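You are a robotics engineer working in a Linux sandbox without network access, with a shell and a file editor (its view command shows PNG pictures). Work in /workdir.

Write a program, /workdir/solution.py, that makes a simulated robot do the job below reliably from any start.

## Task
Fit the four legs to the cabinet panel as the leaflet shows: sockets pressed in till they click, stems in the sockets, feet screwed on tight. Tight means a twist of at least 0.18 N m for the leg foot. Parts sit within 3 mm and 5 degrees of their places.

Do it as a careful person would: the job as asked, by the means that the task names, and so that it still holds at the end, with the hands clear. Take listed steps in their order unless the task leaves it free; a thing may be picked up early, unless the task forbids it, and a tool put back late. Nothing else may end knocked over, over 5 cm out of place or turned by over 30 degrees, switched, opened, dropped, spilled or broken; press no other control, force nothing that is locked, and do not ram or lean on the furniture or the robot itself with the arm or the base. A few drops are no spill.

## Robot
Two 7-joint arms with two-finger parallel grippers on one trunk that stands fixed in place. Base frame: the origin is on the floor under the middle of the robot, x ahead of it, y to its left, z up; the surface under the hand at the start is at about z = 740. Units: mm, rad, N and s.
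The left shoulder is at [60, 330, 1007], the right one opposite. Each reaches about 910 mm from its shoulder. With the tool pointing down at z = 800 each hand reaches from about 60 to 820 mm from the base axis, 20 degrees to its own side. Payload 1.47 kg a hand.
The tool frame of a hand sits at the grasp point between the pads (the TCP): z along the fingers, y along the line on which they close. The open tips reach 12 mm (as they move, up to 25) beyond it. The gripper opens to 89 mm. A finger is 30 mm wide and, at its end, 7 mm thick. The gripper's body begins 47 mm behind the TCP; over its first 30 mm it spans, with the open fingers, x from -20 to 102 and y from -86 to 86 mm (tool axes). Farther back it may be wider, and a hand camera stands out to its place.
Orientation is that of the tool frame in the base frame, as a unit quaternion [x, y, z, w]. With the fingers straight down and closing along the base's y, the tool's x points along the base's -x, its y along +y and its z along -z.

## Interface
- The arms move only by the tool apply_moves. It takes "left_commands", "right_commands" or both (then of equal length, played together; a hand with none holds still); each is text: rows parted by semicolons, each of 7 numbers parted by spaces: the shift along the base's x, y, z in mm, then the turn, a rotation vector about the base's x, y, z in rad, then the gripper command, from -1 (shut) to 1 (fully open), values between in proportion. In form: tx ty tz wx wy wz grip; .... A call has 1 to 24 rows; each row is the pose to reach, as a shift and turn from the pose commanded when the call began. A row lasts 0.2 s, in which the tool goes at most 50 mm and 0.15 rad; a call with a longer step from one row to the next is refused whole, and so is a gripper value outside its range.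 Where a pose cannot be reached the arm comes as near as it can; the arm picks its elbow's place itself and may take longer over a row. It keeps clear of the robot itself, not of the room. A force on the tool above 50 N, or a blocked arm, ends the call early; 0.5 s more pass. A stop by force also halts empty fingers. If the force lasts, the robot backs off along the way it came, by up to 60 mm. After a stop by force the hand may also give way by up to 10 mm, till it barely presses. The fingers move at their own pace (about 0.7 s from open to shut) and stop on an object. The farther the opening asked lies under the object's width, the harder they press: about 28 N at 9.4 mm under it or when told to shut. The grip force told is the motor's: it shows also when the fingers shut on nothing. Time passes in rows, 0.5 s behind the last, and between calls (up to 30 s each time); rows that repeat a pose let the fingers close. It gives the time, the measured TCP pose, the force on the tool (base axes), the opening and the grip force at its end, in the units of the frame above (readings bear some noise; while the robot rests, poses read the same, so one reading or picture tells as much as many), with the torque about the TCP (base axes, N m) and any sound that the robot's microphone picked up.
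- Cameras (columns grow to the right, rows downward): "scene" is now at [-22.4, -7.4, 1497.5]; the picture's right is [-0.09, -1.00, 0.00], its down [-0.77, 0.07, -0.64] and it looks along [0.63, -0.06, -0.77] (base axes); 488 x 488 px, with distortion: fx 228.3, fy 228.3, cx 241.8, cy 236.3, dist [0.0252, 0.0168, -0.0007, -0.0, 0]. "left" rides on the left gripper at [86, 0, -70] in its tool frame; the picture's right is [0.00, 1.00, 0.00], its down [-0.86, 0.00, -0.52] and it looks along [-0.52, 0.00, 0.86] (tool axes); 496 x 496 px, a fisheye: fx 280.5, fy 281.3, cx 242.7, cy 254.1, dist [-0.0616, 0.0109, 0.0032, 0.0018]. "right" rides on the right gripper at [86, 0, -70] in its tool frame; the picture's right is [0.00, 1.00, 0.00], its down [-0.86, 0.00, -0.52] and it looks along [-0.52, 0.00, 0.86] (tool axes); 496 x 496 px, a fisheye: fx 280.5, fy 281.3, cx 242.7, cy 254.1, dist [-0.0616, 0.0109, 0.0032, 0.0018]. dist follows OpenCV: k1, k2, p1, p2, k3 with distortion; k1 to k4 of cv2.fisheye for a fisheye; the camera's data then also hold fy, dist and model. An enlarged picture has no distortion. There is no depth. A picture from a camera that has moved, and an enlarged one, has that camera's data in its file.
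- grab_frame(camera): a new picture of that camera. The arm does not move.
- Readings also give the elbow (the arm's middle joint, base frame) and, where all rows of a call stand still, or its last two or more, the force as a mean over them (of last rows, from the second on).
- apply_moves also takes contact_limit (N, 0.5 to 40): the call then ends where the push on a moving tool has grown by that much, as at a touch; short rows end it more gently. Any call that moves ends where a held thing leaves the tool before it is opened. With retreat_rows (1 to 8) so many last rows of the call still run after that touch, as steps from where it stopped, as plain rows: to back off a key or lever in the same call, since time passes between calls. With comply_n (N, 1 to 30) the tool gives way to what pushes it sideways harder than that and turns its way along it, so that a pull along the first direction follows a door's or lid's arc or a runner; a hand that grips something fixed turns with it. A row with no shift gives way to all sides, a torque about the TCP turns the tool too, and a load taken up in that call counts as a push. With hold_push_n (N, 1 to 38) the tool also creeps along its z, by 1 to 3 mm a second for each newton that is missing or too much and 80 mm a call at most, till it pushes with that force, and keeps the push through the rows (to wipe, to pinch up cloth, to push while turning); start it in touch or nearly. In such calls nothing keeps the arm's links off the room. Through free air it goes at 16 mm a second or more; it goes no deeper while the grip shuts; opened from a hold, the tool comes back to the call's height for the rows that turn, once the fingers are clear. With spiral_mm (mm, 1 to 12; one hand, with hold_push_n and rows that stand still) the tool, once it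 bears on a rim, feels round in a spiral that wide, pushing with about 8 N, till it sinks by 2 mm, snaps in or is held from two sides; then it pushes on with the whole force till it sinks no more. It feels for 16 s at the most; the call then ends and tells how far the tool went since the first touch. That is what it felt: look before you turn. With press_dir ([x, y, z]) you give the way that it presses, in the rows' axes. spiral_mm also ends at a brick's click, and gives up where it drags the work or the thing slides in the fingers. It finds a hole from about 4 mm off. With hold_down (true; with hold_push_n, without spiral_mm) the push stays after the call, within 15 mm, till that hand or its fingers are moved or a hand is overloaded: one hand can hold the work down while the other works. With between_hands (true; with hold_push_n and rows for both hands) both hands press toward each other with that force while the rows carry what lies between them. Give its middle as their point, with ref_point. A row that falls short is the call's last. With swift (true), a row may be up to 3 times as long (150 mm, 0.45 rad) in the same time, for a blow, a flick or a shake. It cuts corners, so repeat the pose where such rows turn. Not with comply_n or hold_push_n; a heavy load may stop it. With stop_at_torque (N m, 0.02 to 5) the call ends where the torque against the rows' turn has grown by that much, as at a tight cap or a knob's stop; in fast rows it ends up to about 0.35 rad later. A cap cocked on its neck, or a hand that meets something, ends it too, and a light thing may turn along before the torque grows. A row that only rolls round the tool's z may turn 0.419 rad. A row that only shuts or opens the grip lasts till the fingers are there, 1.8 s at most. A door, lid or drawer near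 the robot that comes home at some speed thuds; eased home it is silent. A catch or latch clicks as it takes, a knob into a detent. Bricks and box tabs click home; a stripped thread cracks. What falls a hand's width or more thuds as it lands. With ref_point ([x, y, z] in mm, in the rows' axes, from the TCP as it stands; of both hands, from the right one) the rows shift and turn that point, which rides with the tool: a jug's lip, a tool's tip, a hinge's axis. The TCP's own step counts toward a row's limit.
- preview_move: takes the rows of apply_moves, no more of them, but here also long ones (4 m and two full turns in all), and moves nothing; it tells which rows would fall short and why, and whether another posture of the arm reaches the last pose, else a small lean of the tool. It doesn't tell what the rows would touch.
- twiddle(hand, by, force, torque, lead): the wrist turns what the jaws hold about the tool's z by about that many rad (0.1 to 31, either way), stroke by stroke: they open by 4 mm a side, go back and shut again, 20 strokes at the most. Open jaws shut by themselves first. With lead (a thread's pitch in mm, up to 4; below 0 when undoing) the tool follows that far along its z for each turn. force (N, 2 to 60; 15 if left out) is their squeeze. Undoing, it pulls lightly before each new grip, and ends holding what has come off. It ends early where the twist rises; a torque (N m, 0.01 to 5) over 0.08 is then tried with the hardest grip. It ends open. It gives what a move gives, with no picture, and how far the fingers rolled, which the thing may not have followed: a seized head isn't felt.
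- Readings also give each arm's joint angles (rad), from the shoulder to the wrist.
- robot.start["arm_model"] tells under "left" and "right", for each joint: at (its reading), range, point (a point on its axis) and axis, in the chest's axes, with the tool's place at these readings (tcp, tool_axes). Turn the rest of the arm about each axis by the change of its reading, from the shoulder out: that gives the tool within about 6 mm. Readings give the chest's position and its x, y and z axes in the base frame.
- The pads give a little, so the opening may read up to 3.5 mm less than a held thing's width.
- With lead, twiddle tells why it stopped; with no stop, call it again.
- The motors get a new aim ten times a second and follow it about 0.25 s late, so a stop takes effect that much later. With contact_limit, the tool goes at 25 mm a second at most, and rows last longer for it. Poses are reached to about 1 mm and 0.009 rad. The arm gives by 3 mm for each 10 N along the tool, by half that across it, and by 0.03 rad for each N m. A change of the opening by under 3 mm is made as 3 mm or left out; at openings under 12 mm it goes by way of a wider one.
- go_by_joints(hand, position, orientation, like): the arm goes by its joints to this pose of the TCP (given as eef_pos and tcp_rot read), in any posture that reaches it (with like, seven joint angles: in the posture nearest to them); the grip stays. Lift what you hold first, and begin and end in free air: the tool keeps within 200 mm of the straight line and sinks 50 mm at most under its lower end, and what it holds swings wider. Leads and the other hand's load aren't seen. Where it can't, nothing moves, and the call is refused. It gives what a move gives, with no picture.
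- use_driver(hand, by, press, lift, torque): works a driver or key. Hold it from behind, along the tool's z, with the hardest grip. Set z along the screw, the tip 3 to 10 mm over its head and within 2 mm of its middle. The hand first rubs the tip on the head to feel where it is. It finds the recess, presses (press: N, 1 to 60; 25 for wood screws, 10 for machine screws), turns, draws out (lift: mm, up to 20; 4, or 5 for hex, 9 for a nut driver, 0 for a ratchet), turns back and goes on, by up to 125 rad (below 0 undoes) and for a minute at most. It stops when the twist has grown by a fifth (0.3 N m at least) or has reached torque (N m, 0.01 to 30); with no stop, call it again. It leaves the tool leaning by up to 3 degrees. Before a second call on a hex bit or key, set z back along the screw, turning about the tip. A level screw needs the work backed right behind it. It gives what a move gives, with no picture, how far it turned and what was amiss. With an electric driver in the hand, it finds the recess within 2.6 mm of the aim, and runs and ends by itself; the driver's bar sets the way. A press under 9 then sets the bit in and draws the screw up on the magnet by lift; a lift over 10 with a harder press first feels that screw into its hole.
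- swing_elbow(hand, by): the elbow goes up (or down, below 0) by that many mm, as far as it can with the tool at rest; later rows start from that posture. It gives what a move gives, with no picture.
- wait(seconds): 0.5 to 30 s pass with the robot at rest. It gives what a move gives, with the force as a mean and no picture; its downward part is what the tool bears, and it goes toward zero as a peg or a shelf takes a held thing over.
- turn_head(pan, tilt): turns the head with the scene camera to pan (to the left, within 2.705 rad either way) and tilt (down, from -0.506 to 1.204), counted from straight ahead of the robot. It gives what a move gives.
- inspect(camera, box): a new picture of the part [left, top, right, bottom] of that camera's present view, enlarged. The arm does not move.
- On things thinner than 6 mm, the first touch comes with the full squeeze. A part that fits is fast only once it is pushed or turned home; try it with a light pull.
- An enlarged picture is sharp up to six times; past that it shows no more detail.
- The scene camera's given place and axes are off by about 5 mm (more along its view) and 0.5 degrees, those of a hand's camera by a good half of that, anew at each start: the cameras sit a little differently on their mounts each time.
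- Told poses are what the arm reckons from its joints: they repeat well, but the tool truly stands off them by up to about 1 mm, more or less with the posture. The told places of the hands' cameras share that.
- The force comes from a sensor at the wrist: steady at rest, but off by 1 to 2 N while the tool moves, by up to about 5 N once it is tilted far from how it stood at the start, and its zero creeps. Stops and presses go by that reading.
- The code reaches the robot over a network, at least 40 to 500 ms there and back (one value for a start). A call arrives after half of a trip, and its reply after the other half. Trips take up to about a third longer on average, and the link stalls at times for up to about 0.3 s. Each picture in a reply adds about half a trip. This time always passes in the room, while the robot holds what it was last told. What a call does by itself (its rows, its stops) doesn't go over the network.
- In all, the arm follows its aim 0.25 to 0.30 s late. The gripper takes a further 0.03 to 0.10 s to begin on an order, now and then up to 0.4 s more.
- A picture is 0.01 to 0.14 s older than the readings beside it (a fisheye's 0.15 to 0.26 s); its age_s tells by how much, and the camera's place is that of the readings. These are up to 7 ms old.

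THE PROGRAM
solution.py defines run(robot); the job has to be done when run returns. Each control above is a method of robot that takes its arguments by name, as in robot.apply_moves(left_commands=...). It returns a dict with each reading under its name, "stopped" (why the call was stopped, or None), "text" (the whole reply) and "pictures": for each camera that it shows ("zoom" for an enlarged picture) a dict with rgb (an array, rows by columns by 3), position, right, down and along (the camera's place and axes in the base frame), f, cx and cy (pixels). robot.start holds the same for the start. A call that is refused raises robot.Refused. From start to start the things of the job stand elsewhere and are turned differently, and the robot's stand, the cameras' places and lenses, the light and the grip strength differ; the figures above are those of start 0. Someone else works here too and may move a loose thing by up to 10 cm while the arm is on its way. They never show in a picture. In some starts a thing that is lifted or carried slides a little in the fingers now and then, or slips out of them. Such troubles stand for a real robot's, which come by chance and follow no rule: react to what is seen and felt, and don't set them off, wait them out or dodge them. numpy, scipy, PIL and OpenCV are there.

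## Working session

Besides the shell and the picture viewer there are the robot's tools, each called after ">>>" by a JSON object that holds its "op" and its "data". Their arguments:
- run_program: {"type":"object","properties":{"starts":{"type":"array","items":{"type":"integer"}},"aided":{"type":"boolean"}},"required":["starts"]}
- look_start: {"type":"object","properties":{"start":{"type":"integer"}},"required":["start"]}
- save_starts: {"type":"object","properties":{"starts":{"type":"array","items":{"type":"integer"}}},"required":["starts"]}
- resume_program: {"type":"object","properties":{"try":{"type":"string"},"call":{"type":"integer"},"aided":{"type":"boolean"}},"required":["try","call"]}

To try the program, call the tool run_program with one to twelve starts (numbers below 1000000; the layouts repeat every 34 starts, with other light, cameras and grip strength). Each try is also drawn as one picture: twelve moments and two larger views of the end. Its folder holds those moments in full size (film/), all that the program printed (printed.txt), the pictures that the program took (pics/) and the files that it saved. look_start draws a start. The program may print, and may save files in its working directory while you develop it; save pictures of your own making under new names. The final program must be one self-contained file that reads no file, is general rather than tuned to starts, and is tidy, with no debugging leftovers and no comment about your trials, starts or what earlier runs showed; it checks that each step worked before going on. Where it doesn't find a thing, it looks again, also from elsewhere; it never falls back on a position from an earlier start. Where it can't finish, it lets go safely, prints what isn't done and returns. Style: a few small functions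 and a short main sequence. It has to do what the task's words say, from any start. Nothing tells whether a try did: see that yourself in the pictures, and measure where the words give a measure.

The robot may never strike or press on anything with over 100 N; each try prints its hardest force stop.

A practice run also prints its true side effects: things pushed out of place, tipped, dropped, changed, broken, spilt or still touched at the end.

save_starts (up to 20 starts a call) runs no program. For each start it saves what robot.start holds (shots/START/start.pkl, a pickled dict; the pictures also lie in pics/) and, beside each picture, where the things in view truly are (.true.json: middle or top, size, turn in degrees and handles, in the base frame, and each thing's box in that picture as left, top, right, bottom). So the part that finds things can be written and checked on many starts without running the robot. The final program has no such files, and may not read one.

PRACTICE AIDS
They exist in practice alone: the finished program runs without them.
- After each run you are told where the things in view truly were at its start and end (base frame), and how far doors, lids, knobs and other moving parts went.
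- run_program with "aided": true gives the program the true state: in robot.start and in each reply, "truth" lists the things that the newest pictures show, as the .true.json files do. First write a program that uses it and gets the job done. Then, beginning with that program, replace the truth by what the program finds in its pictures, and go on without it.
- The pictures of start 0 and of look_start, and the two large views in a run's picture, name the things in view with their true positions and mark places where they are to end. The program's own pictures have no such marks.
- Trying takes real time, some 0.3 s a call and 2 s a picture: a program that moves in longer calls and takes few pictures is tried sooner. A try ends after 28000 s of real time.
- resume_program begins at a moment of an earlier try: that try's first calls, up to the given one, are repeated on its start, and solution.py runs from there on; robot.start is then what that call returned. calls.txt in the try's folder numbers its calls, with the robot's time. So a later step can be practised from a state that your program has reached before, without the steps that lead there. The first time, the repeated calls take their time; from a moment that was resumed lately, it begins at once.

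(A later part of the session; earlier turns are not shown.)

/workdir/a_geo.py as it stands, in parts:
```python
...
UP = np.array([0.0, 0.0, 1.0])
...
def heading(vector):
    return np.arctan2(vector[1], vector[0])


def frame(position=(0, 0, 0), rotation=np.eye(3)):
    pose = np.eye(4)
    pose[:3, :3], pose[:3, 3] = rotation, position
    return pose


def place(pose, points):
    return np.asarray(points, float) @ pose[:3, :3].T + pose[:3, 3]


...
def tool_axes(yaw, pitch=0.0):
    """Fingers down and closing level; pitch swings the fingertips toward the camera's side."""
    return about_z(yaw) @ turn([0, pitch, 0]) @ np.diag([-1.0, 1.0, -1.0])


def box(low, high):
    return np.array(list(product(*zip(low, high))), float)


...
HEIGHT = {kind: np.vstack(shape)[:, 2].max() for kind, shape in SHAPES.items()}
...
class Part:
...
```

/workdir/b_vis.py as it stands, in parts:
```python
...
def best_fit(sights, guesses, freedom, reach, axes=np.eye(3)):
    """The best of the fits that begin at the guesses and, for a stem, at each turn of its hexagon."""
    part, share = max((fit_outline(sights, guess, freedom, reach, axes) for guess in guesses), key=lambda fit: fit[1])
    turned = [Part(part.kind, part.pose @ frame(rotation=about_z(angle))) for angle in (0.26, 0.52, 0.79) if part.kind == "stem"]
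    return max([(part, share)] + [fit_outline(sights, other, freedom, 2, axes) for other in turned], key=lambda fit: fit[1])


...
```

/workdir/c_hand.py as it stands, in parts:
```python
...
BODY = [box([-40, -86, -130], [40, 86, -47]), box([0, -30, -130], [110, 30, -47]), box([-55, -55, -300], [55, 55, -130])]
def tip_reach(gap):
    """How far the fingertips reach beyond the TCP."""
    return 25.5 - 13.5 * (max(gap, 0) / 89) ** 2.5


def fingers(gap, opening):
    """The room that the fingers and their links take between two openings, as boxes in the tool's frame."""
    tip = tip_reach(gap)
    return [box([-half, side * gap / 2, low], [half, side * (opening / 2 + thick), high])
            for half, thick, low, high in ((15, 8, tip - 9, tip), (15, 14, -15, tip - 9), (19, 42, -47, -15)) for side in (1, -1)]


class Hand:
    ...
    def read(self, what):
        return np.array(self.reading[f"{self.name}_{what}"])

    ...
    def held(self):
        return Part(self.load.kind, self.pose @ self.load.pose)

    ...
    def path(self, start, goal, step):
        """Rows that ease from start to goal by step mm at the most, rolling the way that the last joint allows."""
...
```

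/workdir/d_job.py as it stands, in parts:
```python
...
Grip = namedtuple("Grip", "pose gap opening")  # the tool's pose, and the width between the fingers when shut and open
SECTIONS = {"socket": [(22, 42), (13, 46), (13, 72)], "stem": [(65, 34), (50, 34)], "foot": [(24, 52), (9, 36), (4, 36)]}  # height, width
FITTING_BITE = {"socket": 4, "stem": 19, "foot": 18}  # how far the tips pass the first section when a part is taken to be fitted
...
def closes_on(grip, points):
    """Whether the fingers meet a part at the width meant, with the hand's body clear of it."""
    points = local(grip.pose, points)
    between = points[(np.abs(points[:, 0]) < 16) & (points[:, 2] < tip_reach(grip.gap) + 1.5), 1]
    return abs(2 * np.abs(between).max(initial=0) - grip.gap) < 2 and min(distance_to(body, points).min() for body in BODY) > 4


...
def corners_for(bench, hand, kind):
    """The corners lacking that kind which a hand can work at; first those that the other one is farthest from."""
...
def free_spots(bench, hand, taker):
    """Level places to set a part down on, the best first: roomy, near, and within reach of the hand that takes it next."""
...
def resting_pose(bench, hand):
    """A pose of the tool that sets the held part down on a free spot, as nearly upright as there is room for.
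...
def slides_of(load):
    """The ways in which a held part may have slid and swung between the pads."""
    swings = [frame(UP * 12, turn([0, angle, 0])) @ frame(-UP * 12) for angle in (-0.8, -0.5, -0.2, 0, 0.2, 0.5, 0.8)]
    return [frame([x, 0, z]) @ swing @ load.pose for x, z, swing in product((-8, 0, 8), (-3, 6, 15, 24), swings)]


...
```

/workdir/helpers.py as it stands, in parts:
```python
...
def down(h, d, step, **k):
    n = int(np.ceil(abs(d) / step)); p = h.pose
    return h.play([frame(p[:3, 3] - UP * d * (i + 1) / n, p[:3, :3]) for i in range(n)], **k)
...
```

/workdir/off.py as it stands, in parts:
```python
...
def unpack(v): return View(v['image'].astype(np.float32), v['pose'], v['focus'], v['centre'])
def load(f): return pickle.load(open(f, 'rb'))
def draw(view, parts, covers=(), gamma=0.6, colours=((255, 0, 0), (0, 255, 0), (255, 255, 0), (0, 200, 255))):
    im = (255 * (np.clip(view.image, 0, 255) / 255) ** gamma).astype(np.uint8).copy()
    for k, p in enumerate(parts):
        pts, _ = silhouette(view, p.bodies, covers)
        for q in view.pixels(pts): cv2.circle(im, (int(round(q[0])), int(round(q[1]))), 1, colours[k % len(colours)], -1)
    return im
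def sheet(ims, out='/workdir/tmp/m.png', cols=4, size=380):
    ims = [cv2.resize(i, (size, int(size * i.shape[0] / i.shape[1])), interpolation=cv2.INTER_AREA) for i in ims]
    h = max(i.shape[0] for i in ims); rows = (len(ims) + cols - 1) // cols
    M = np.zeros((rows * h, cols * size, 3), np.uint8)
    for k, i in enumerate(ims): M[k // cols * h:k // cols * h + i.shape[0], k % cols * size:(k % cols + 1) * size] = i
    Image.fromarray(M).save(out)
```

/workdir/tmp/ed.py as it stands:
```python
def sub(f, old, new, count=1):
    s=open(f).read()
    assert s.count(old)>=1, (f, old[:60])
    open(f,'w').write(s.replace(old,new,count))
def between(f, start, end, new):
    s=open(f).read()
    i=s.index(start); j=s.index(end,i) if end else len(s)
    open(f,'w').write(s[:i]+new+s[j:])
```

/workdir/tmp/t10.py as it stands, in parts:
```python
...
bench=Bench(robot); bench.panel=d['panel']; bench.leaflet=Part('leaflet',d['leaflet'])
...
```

```bash
cd /workdir && python3 - <<'EOF'
exec(open('tmp/ed.py').read())
J='d_job.py'
between(J,'STANDING_PITCH = ','def closes_on(','''

def ways_to_set_down(load, gap):
    """The tool's pitches at which a held part meets a level surface before the hand does, each with the part's tilt, the least first.

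    A stem that cannot be stood up is laid flat."""
    upright = np.arctan2(load.pose[0, 2], -load.pose[2, 2])
    tilts = np.array((0, 0.12, np.pi / 2, np.pi) if load.kind == "stem" else np.arange(0, 3.2, 0.1))
    pitches = upright - np.copysign(tilts, upright)
    ups = np.array([np.sin(pitches), 0 * pitches, -np.cos(pitches)])
    room = (np.vstack(fingers(gap, gap) + BODY) @ ups).min(0) - (np.vstack(load.bodies) @ ups).min(0)
    return np.c_[pitches, tilts][(room > 1) & (np.abs(pitches) < 1.35)]


def cost_of_setting_down(load, gap):
    """Least where a part is left upright; more where it takes a second move to stand it up, most where it stays upside down."""
    return min((np.interp(tilt, (0, 0.12, 0.35, 1.35, 1.6, 3.2), (0, 2, 20, 26, 40, 70)) + 25 * max(pitch - 1.05, 0)
                for pitch, tilt in ways_to_set_down(load, gap)[:4]), default=100)


def grips_on(part, for_fitting):
    """Grips across a part's axis, each with what speaks against it. To be fitted, a part is taken along its axis."""
    kind, yaws = part.kind, np.arange(24) * np.pi / 12
    if kind == "socket":
        yaws = yaws[6::12] if for_fitting else yaws[::3]
    elif not part.upright:
        yaws += heading(part.pose[2, :2])
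    holds = [(SECTIONS[kind][0], FITTING_BITE[kind])] if for_fitting else list(product(SECTIONS[kind], (18, 12, 8, 4)))
    for yaw, pitch in product(yaws, [0] if for_fitting else np.arange(-28, 28) * np.pi / 28):
        axes = part.pose[:3, :3] @ tool_axes(yaw, pitch)
        for (height, gap), bite in holds if axes[2, 2] < -0.65 and abs(axes[2, 1]) < 0.5 else ():
            pose = frame(place(part.pose, UP * height) - axes[:, 2] * (tip_reach(gap) - bite), axes)
            awkward = 8 * np.arccos(min(-axes[2, 2], 1)) + 3 * abs(pitch) + 10 * abs(axes[2, 1])
            loose = 0.2 * abs((height - HEIGHT[kind] / 2) * np.sin(pitch)) - 0.5 * bite
            later = cost_of_setting_down(Part(kind, np.linalg.inv(pose) @ part.pose), gap)
            for spare in (22, 9):
                yield Grip(pose, gap, min(gap + spare, 89)), awkward + loose + later - 0.25 * spare


''')
between(J,'def resting_pose(','            poses = []','''def resting_pose(bench, hand):
    """A pose of the tool that sets the held part down on a free spot: upright, or else turned so that it can be gripped again."""
    kind, obstacles = hand.load.kind, bench.obstacles()
    for least_room, (pitch, tilt) in product((8, 1), ways_to_set_down(hand.load, hand.grasp.gap)):
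        takers = [each for each in [hand, *bench.hands] if corners_for(bench, each, kind) and tilt < 0.3]
        for spot in free_spots(bench, hand, (takers + [hand])[0])[:60]:
''')
EOF
python3 tmp/t10.py
```

```text
socket 0 [557. -24. 788.] right True lean 0 slope 0 pitch 0 gap 42/64 tips [ 0.  0. 18.] 0.0+0.0s
socket 180 [ 648. -456.  758.] right False lean 32 slope -0 pitch 148 gap 72/89 tips [ 3.  -3.  19.8] -> put [ 609.2 -460.6  778.6] lean 73 tilt 74 roll -1.1->-1.9 0.9+0.1s
socket 38 [ 738. -346.  759.] right False lean 6 slope -0 pitch -32 gap 72/89 tips [ 0.  -2.1  9.6] -> put [ 621.9 -352.6  764.5] lean 32 tilt 0 roll -0.7->0.4 0.5+0.1s
socket 96 [489. 350. 763.] left False lean 32 slope 0 pitch 64 gap 72/89 tips [-0.  -3.6 11.3] -> put [607.8 360.8 764.3] lean 47 tilt 17 roll 0.4->1.6 0.2+0.1s
socket 127 [ 731. -374.  767.] right False lean 11 slope 0 pitch 116 gap 46/68 tips [-16.2   0.   20.8] -> put [ 613.7 -376.4  769.4] lean 76 tilt 40 roll -1.1->-1.9 0.2+0.1s
stem 0 [635. -37. 820.] right True lean 0 slope 0 pitch 0 gap 34/56 tips [ 0.  0. 46.] 0.0+0.0s
stem 90 [590. -19. 787.] right False lean 32 slope 0 pitch 58 gap 34/56 tips [-0.  -3.4 47.9] -> put [602.4   3.2 830.8] lean 58 tilt 0 roll -2.0->1.7 0.8+0.1s
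stem 180 [580. 263. 790.] left False lean 32 slope -0 pitch 148 gap 34/56 tips [-0.   2.1 53.4] -> put [609.3 267.6 767.8] lean 58 tilt 90 roll 0.0->1.8 0.9+0.1s
foot 0 [661. -14. 785.] right True lean 0 slope 0 pitch 0 gap 52/74 tips [0. 0. 6.] 0.1+0.0s
foot 180 [ 637. -390.  755.] right False lean 39 slope -0 pitch 141 gap 36/58 tips [-0.   2.5  7.1] -> put [ 601.3 -434.2  769.2] lean 67 tilt 74 roll 0.8->-1.8 2.7+0.1s
foot 67 [578. 381. 763.] left False lean 3 slope 0 pitch 64 gap 52/74 tips [  0.  -16.2  16.2] -> put [612.4 374.5 765.7] lean 64 tilt 0 roll 0.2->1.9 0.8+0.1s
foot 90 [669. -27. 796.] right False lean 0 slope 0 pitch 90 gap 52/74 tips [  0. -18.  24.] -> put [ 615.3 -330.1  769.5] lean 73 tilt 17 roll 0.5->-1.9 0.6+0.3s
socket 0 [ 729. -392.  758.] right True lean 0 slope 0 pitch 0 gap 42/64 tips [ 0.  0. 18.] 0.0+0.0s
socket 180 [ 601. -466.  758.] right False lean 32 slope -0 pitch 148 gap 72/89 tips [ 3.  -3.  19.8] -> put [ 609.3 -480.6  778.6] lean 73 tilt 74 roll 0.6->-1.9 0.9+0.1s
socket 38 [576. -39. 789.] right False lean 6 slope 0 pitch 32 gap 72/89 tips [-0.  -2.1  9.6] -> put [608.4 -45.4 794.5] lean 32 tilt 0 roll 0.2->1.3 0.4+0.1s
socket 96 [679. -73. 793.] right False lean 0 slope 0 pitch 96 gap 72/89 tips [ -0.  -11.9  14.3] -> put [609.6 -63.8 794.7] lean 39 tilt 57 roll 1.3->1.5 0.2+0.1s
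socket 127 [649. 298. 767.] left False lean 11 slope 0 pitch 116 gap 46/68 tips [-16.2  -0.   20.8] -> put [611.6 298.4 769.4] lean 76 tilt 40 roll 1.7->1.9 0.2+0.1s
stem 0 [614. 309. 790.] left True lean 0 slope 0 pitch 0 gap 34/56 tips [ 0.  0. 46.] 0.0+0.0s
stem 90 [636.  -0. 787.] right False lean 6 slope 0 pitch 84 gap 34/56 tips [ 0.  -7.9 49.1] -> put [603.4   2.2 825.3] lean 77 tilt 7 roll -1.2->1.8 1.7+0.1s
stem 180 [699. 308. 790.] left False lean 32 slope -0 pitch 148 gap 34/56 tips [ 2.1  0.6 53.4] -> put [609.1 294.4 767.8] lean 58 tilt 90 roll -1.1->-1.8 1.2+0.1s
foot 0 [677. 260. 755.] left True lean 0 slope 0 pitch 0 gap 52/74 tips [0. 0. 6.] 0.1+0.0s
foot 180 [742. 396. 755.] left False lean 39 slope -0 pitch 141 gap 36/58 tips [-0.   2.5  7.1] -> put [598.7 436.2 769.2] lean 67 tilt 74 roll -1.4->1.9 2.2+0.1s
foot 67 [ 736. -500.  763.] right False lean 4 slope 0 pitch 71 gap 52/74 tips [ -0.  -17.   18.1] -> put [ 614.3 -512.2  765.3] lean 71 tilt 0 roll 0.4->-1.9 0.8+0.1s
foot 90 [742. 377. 766.] left False lean 19 slope 0 pitch 71 gap 52/74 tips [  0.  -11.3  20. ] -> put [613.4 380.4 767.3] lean 71 tilt 0 roll 2.7->2.0 0.7+0.1s
```

```bash
cd /workdir && cat > tmp/v8.py <<'EOF'
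import sys; sys.path.insert(0,'/workdir')
from off import *
from multiprocessing import Pool
cv2.setNumThreads(1)
def one(f):
    d=load(f); kind=d['kind']; held=Part(kind,d['before'])
    sights=[(unpack(v),c) for v,c in d['sights']]
    c=sights[0][1][6]; ref=box([-20,-40,-60],[19,40,-42.5])
    A=np.linalg.lstsq(np.c_[ref,np.ones(8)],c,rcond=None)[0].T; pose=frame(A[:,3],A[:,:3])
    loadp=Part(kind,np.linalg.inv(pose)@held.pose); t0=time.process_time()
    s0=best_fit(sights,[held],[2,2,2,0,0,0.1],3,pose[:3,:3])
    s1=best_fit(sights,[Part(kind,pose@s) for s in slides_of(loadp)],[6,2,6,0,0.15,0.1],5,pose[:3,:3])
    ts=[t for t in d['truth'] if kind in t['name'] and 'leaflet' not in t['name']]
    t=min(ts,key=lambda t:np.linalg.norm(held.middle-t['centre'])) if ts else dict(centre=[0,0,0],tilt=0)
    tl=lambda p:np.degrees(np.arccos(np.clip(p.pose[2,2],-1,1)))
    p=s1[0] if s1[1]>s0[1]+0.12 else s0[0]
    e=np.linalg.norm(p.middle-t['centre']); bad=e>3 or abs(tl(p)-t['tilt'])>3
    return f"{'BAD' if bad else '   '} {f[14:]:36s} tight {s0[1]:.2f} wide {s1[1]:.2f} true move {(t['centre']-held.middle)@pose[:3,:3]} tilt {tl(held):.0f}->{t['tilt']} | err {e:.1f} tilt {tl(p):.0f} {time.process_time()-t0:.1f}s",(draw(sights[0][0],[p],sights[0][1]) if bad else None)
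with Pool(2) as p: R=p.map(one,sorted(glob.glob('/workdir/runs/02[01]*/d*_slid_*')),1)
print('\n'.join(r[0] for r in R))
ims=[r[1] for r in R if r[1] is not None]
if ims: sheet(ims[:24],cols=6,size=320)
EOF
python3 tmp/v8.py
```

```text
    020_start1/d023_slid_stem.pkl        tight 0.73 wide 0.80 true move [0.2 0.3 0.1] tilt 0->0 | err 1.2 tilt 0 2.1s
    020_start1/d030_slid_stem.pkl        tight 0.79 wide 0.80 true move [ 0.3  1.2 -0.1] tilt 1->1 | err 0.9 tilt 1 1.9s
    020_start10/d017_slid_stem.pkl       tight 0.66 wide 0.76 true move [ 0.5 -0.5 -0.1] tilt 1->1 | err 1.2 tilt 1 2.1s
BAD 020_start10/d022_slid_stem.pkl       tight 0.70 wide 0.84 true move [ 0.1  1.3 -0.2] tilt 0->0 | err 8.3 tilt 0 1.9s
    020_start10/d027_slid_stem.pkl       tight 0.22 wide 0.98 true move [ 5.8  1.6 11.5] tilt 1->0 | err 1.2 tilt 1 1.7s
    020_start10/d030_slid_stem.pkl       tight 0.72 wide 0.80 true move [ 0.1 -1.1  0.1] tilt 0->0 | err 1.5 tilt 0 1.9s
    020_start10/d037_slid_stem.pkl       tight 0.64 wide 0.75 true move [ 0.3 -0.4  0.2] tilt 0->0 | err 1.1 tilt 0 2.0s
    020_start11/d017_slid_stem.pkl       tight 0.81 wide 0.91 true move [ 1.5 -1.1  0.2] tilt 1->1 | err 2.8 tilt 1 1.9s
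    020_start11/d022_slid_stem.pkl       tight 0.80 wide 0.91 true move [ 0.7 -1.1  0.1] tilt 0->0 | err 2.3 tilt 0 1.9s
BAD 020_start11/d024_slid_stem.pkl       tight 0.91 wide 0.89 true move [ 2.3 -1.4 -4.3] tilt 0->3 | err 6.2 tilt 0 1.8s
    020_start11/d028_slid_stem.pkl       tight 0.88 wide 0.92 true move [ 0.9 -0.5 -0.1] tilt 0->0 | err 1.5 tilt 0 1.9s
    020_start11/d033_slid_stem.pkl       tight 0.72 wide 0.87 true move [ 0.3 -1.1  0.3] tilt 0->0 | err 2.0 tilt 1 2.0s
BAD 020_start11/d035_slid_stem.pkl       tight 0.86 wide 0.88 true move [-0.8 -1.8 -5.1] tilt 0->6 | err 6.5 tilt 0 1.8s
    020_start11/d040_slid_stem.pkl       tight 0.73 wide 0.77 true move [ 0.9 -0.7  0.5] tilt 0->1 | err 1.5 tilt 0 1.9s
    020_start11/d047_slid_stem.pkl       tight 0.86 wide 0.91 true move [-0.  -1.3 -0.1] tilt 0->0 | err 1.9 tilt 0 1.9s
    020_start11/d053_slid_foot.pkl       tight 0.55 wide 0.94 true move [0.3 0.6 4.1] tilt 0->0 | err 1.3 tilt 1 1.9s
    020_start16/d019_slid_stem.pkl       tight 0.74 wide 0.78 true move [ 0.9  2.  -0.3] tilt 1->1 | err 1.7 tilt 1 2.2s
    020_start16/d024_slid_stem.pkl       tight 0.72 wide 0.78 true move [ 0.2 -0.5 -0.1] tilt 0->0 | err 0.5 tilt 0 2.0s
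    020_start16/d029_slid_stem.pkl       tight 0.80 wide 0.80 true move [-0.4  0.7  0.2] tilt 1->1 | err 1.0 tilt 1 1.8s
    020_start16/d032_slid_stem.pkl       tight 0.69 wide 0.79 true move [ 0.4  1.7 -0.1] tilt 0->0 | err 1.5 tilt 0 2.0s
    020_start16/d039_slid_stem.pkl       tight 0.77 wide 0.87 true move [-0.3 -0.   0.2] tilt 0->0 | err 0.5 tilt 0 1.9s
BAD 020_start16/d041_slid_stem.pkl       tight 0.85 wide 0.84 true move [-0.4  0.2 -3.7] tilt 0->3 | err 4.6 tilt 0 1.9s
    020_start16/d045_slid_stem.pkl       tight 0.75 wide 0.85 true move [-0.   0.5 -0. ] tilt 0->0 | err 0.5 tilt 0 2.0s
    020_start5/d017_slid_stem.pkl        tight 0.68 wide 0.76 true move [-0.5  0.3  0.1] tilt 1->0 | err 0.9 tilt 1 2.0s
    020_start5/d019_slid_stem.pkl        tight 0.75 wide 0.81 true move [1.  0.5 1.8] tilt 0->3 | err 2.3 tilt 0 1.9s
    020_start5/d023_slid_stem.pkl        tight 0.79 wide 0.79 true move [ 0.5  0.3 -0.2] tilt 0->0 | err 1.1 tilt 0 2.1s
    020_start5/d028_slid_stem.pkl        tight 0.88 wide 0.91 true move [ 0.2 -0.4 -0.1] tilt 0->0 | err 0.7 tilt 0 2.2s
    020_start5/d035_slid_stem.pkl        tight 0.74 wide 0.81 true move [-0.1  0.8 -0.1] tilt 0->0 | err 0.7 tilt 0 2.3s
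    020_start5/d042_slid_stem.pkl        tight 0.71 wide 0.81 true move [-0.7 -0.1  0.2] tilt 1->2 | err 1.2 tilt 1 2.2s
    020_start9/d013_slid_socket.pkl      tight 0.87 wide 0.99 true move [-0.2 -0.2 -1. ] tilt 0->3 | err 1.7 tilt 0 3.0s
    020_start9/d020_slid_stem.pkl        tight 0.78 wide 0.83 true move [ 0.2 -0.6  0.4] tilt 0->0 | err 1.2 tilt 0 2.2s
    020_start9/d025_slid_stem.pkl        tight 0.63 wide 0.84 true move [ 0.5  0.8 -0.3] tilt 0->0 | err 1.7 tilt 0 2.1s
BAD 020_start9/d027_slid_stem.pkl        tight 0.83 wide 0.85 true move [ 2.1 -0.4  2. ] tilt 0->4 | err 3.6 tilt 0 2.0s
    020_start9/d031_slid_stem.pkl        tight 0.77 wide 0.85 true move [ 0.3  0.2 -0.4] tilt 0->0 | err 0.5 tilt 0 2.1s
BAD 020_start9/d036_slid_stem.pkl        tight 0.25 wide 1.00 true move [ 7.5 -0.1  8.2] tilt 0->0 | err 40.2 tilt 45 1.9s
    020_start9/d039_slid_stem.pkl        tight 0.79 wide 0.86 true move [ 1.1 -1.2  0.2] tilt 0->0 | err 0.5 tilt 0 2.1s
BAD 020_start9/d046_slid_stem.pkl        tight 0.76 wide 0.93 true move [ 0.2 -0.4  0.1] tilt 0->0 | err 4.1 tilt 0 2.3s
BAD 020_start9/d048_slid_stem.pkl        tight 0.81 wide 0.87 true move [ 1.5 -0.1  1.9] tilt 0->3 | err 3.0 tilt 0 1.8s
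    020_start9/d052_slid_stem.pkl        tight 0.79 wide 0.90 true move [ 0.1  0.4 -0.6] tilt 1->1 | err 0.3 tilt 1 2.2s
    020_start9/d057_slid_stem.pkl        tight 0.77 wide 0.88 true move [-0.   0.1 -0.1] tilt 0->0 | err 0.3 tilt 0 2.2s
BAD 020_start9/d059_slid_stem.pkl        tight 0.83 wide 0.86 true move [ 0.8 -0.   2.8] tilt 0->2 | err 3.8 tilt 0 2.0s
    020_start9/d063_slid_stem.pkl        tight 0.72 wide 0.85 true move [0.  0.2 0.1] tilt 1->1 | err 2.8 tilt 3 2.2s
    020_start9/d065_slid_stem.pkl        tight 0.85 wide 0.88 true move [-0.4  0.6 -1.6] tilt 0->3 | err 2.1 tilt 0 2.1s
    020_start9/d069_slid_stem.pkl        tight 0.78 wide 0.86 true move [ 0.6  0.5 -0.1] tilt 1->1 | err 0.6 tilt 1 2.2s
BAD 021_start0/d028_slid_stem.pkl        tight 0.17 wide 0.78 true move [-14.2   5.1  18.7] tilt 1->41 | err 7.3 tilt 36 2.1s
    021_start0/d070_slid_foot.pkl        tight 0.71 wide 0.95 true move [2.3 1.2 0.1] tilt 0->3 | err 1.0 tilt 4 2.1s
    021_start12/d035_slid_stem.pkl       tight 0.84 wide 0.86 true move [-0.   0.9 -0.3] tilt 0->0 | err 1.5 tilt 0 2.2s
    021_start13/d031_slid_stem.pkl       tight 0.82 wide 0.88 true move [ 1.   0.2 -0.1] tilt 0->1 | err 1.2 tilt 0 2.3s
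BAD 021_start13/d036_slid_stem.pkl       tight 0.46 wide 0.90 true move [-19.8  -0.2   4.8] tilt 2->0 | err 16.8 tilt 25 2.2s
    021_start13/d040_slid_stem.pkl       tight 0.37 wide 1.00 true move [-4.5  0.2 22.3] tilt 0->1 | err 1.3 tilt 0 2.1s
    021_start13/d049_slid_stem.pkl       tight 0.68 wide 0.98 true move [-0.3 -0.3  0.3] tilt 28->25 | err 0.9 tilt 25 1.8s
    021_start2/d016_slid_socket.pkl      tight 0.14 wide 1.00 true move [-5.6 -0.2 18.6] tilt 0->0 | err 1.3 tilt 1 2.7s
BAD 021_start2/d047_slid_stem.pkl        tight 0.66 wide 0.72 true move [-0.5 -0.1 -1. ] tilt 3->175 | err 2.3 tilt 3 2.1s
    021_start2/d058_slid_stem.pkl        tight 0.83 wide 0.86 true move [-0.3 -0.9  0.2] tilt 1->1 | err 1.3 tilt 1 2.3s
BAD 021_start4/d043_slid_stem.pkl        tight 0.75 wide 0.89 true move [-0.5 -0.8 -0.5] tilt 46->134 | err 1.3 tilt 35 2.0s
    021_start4/d047_slid_stem.pkl        tight 0.73 wide 0.97 true move [-1.6  0.  -0.3] tilt 2->5 | err 1.3 tilt 5 2.2s
BAD 021_start7/d030_slid_stem.pkl        tight 0.33 wide 0.88 true move [-21.1  -1.1  -2.9] tilt 3->1 | err 23.7 tilt 35 2.5s
    021_start7/d043_slid_stem.pkl        tight 0.78 wide 0.91 true move [ 0.6  0.  -0.5] tilt 0->1 | err 2.1 tilt 1 2.1s
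    021_start7/d050_slid_stem.pkl        tight 0.82 wide 0.90 true move [ 0.3 -0.4 -0.1] tilt 0->0 | err 0.4 tilt 0 2.6s
```

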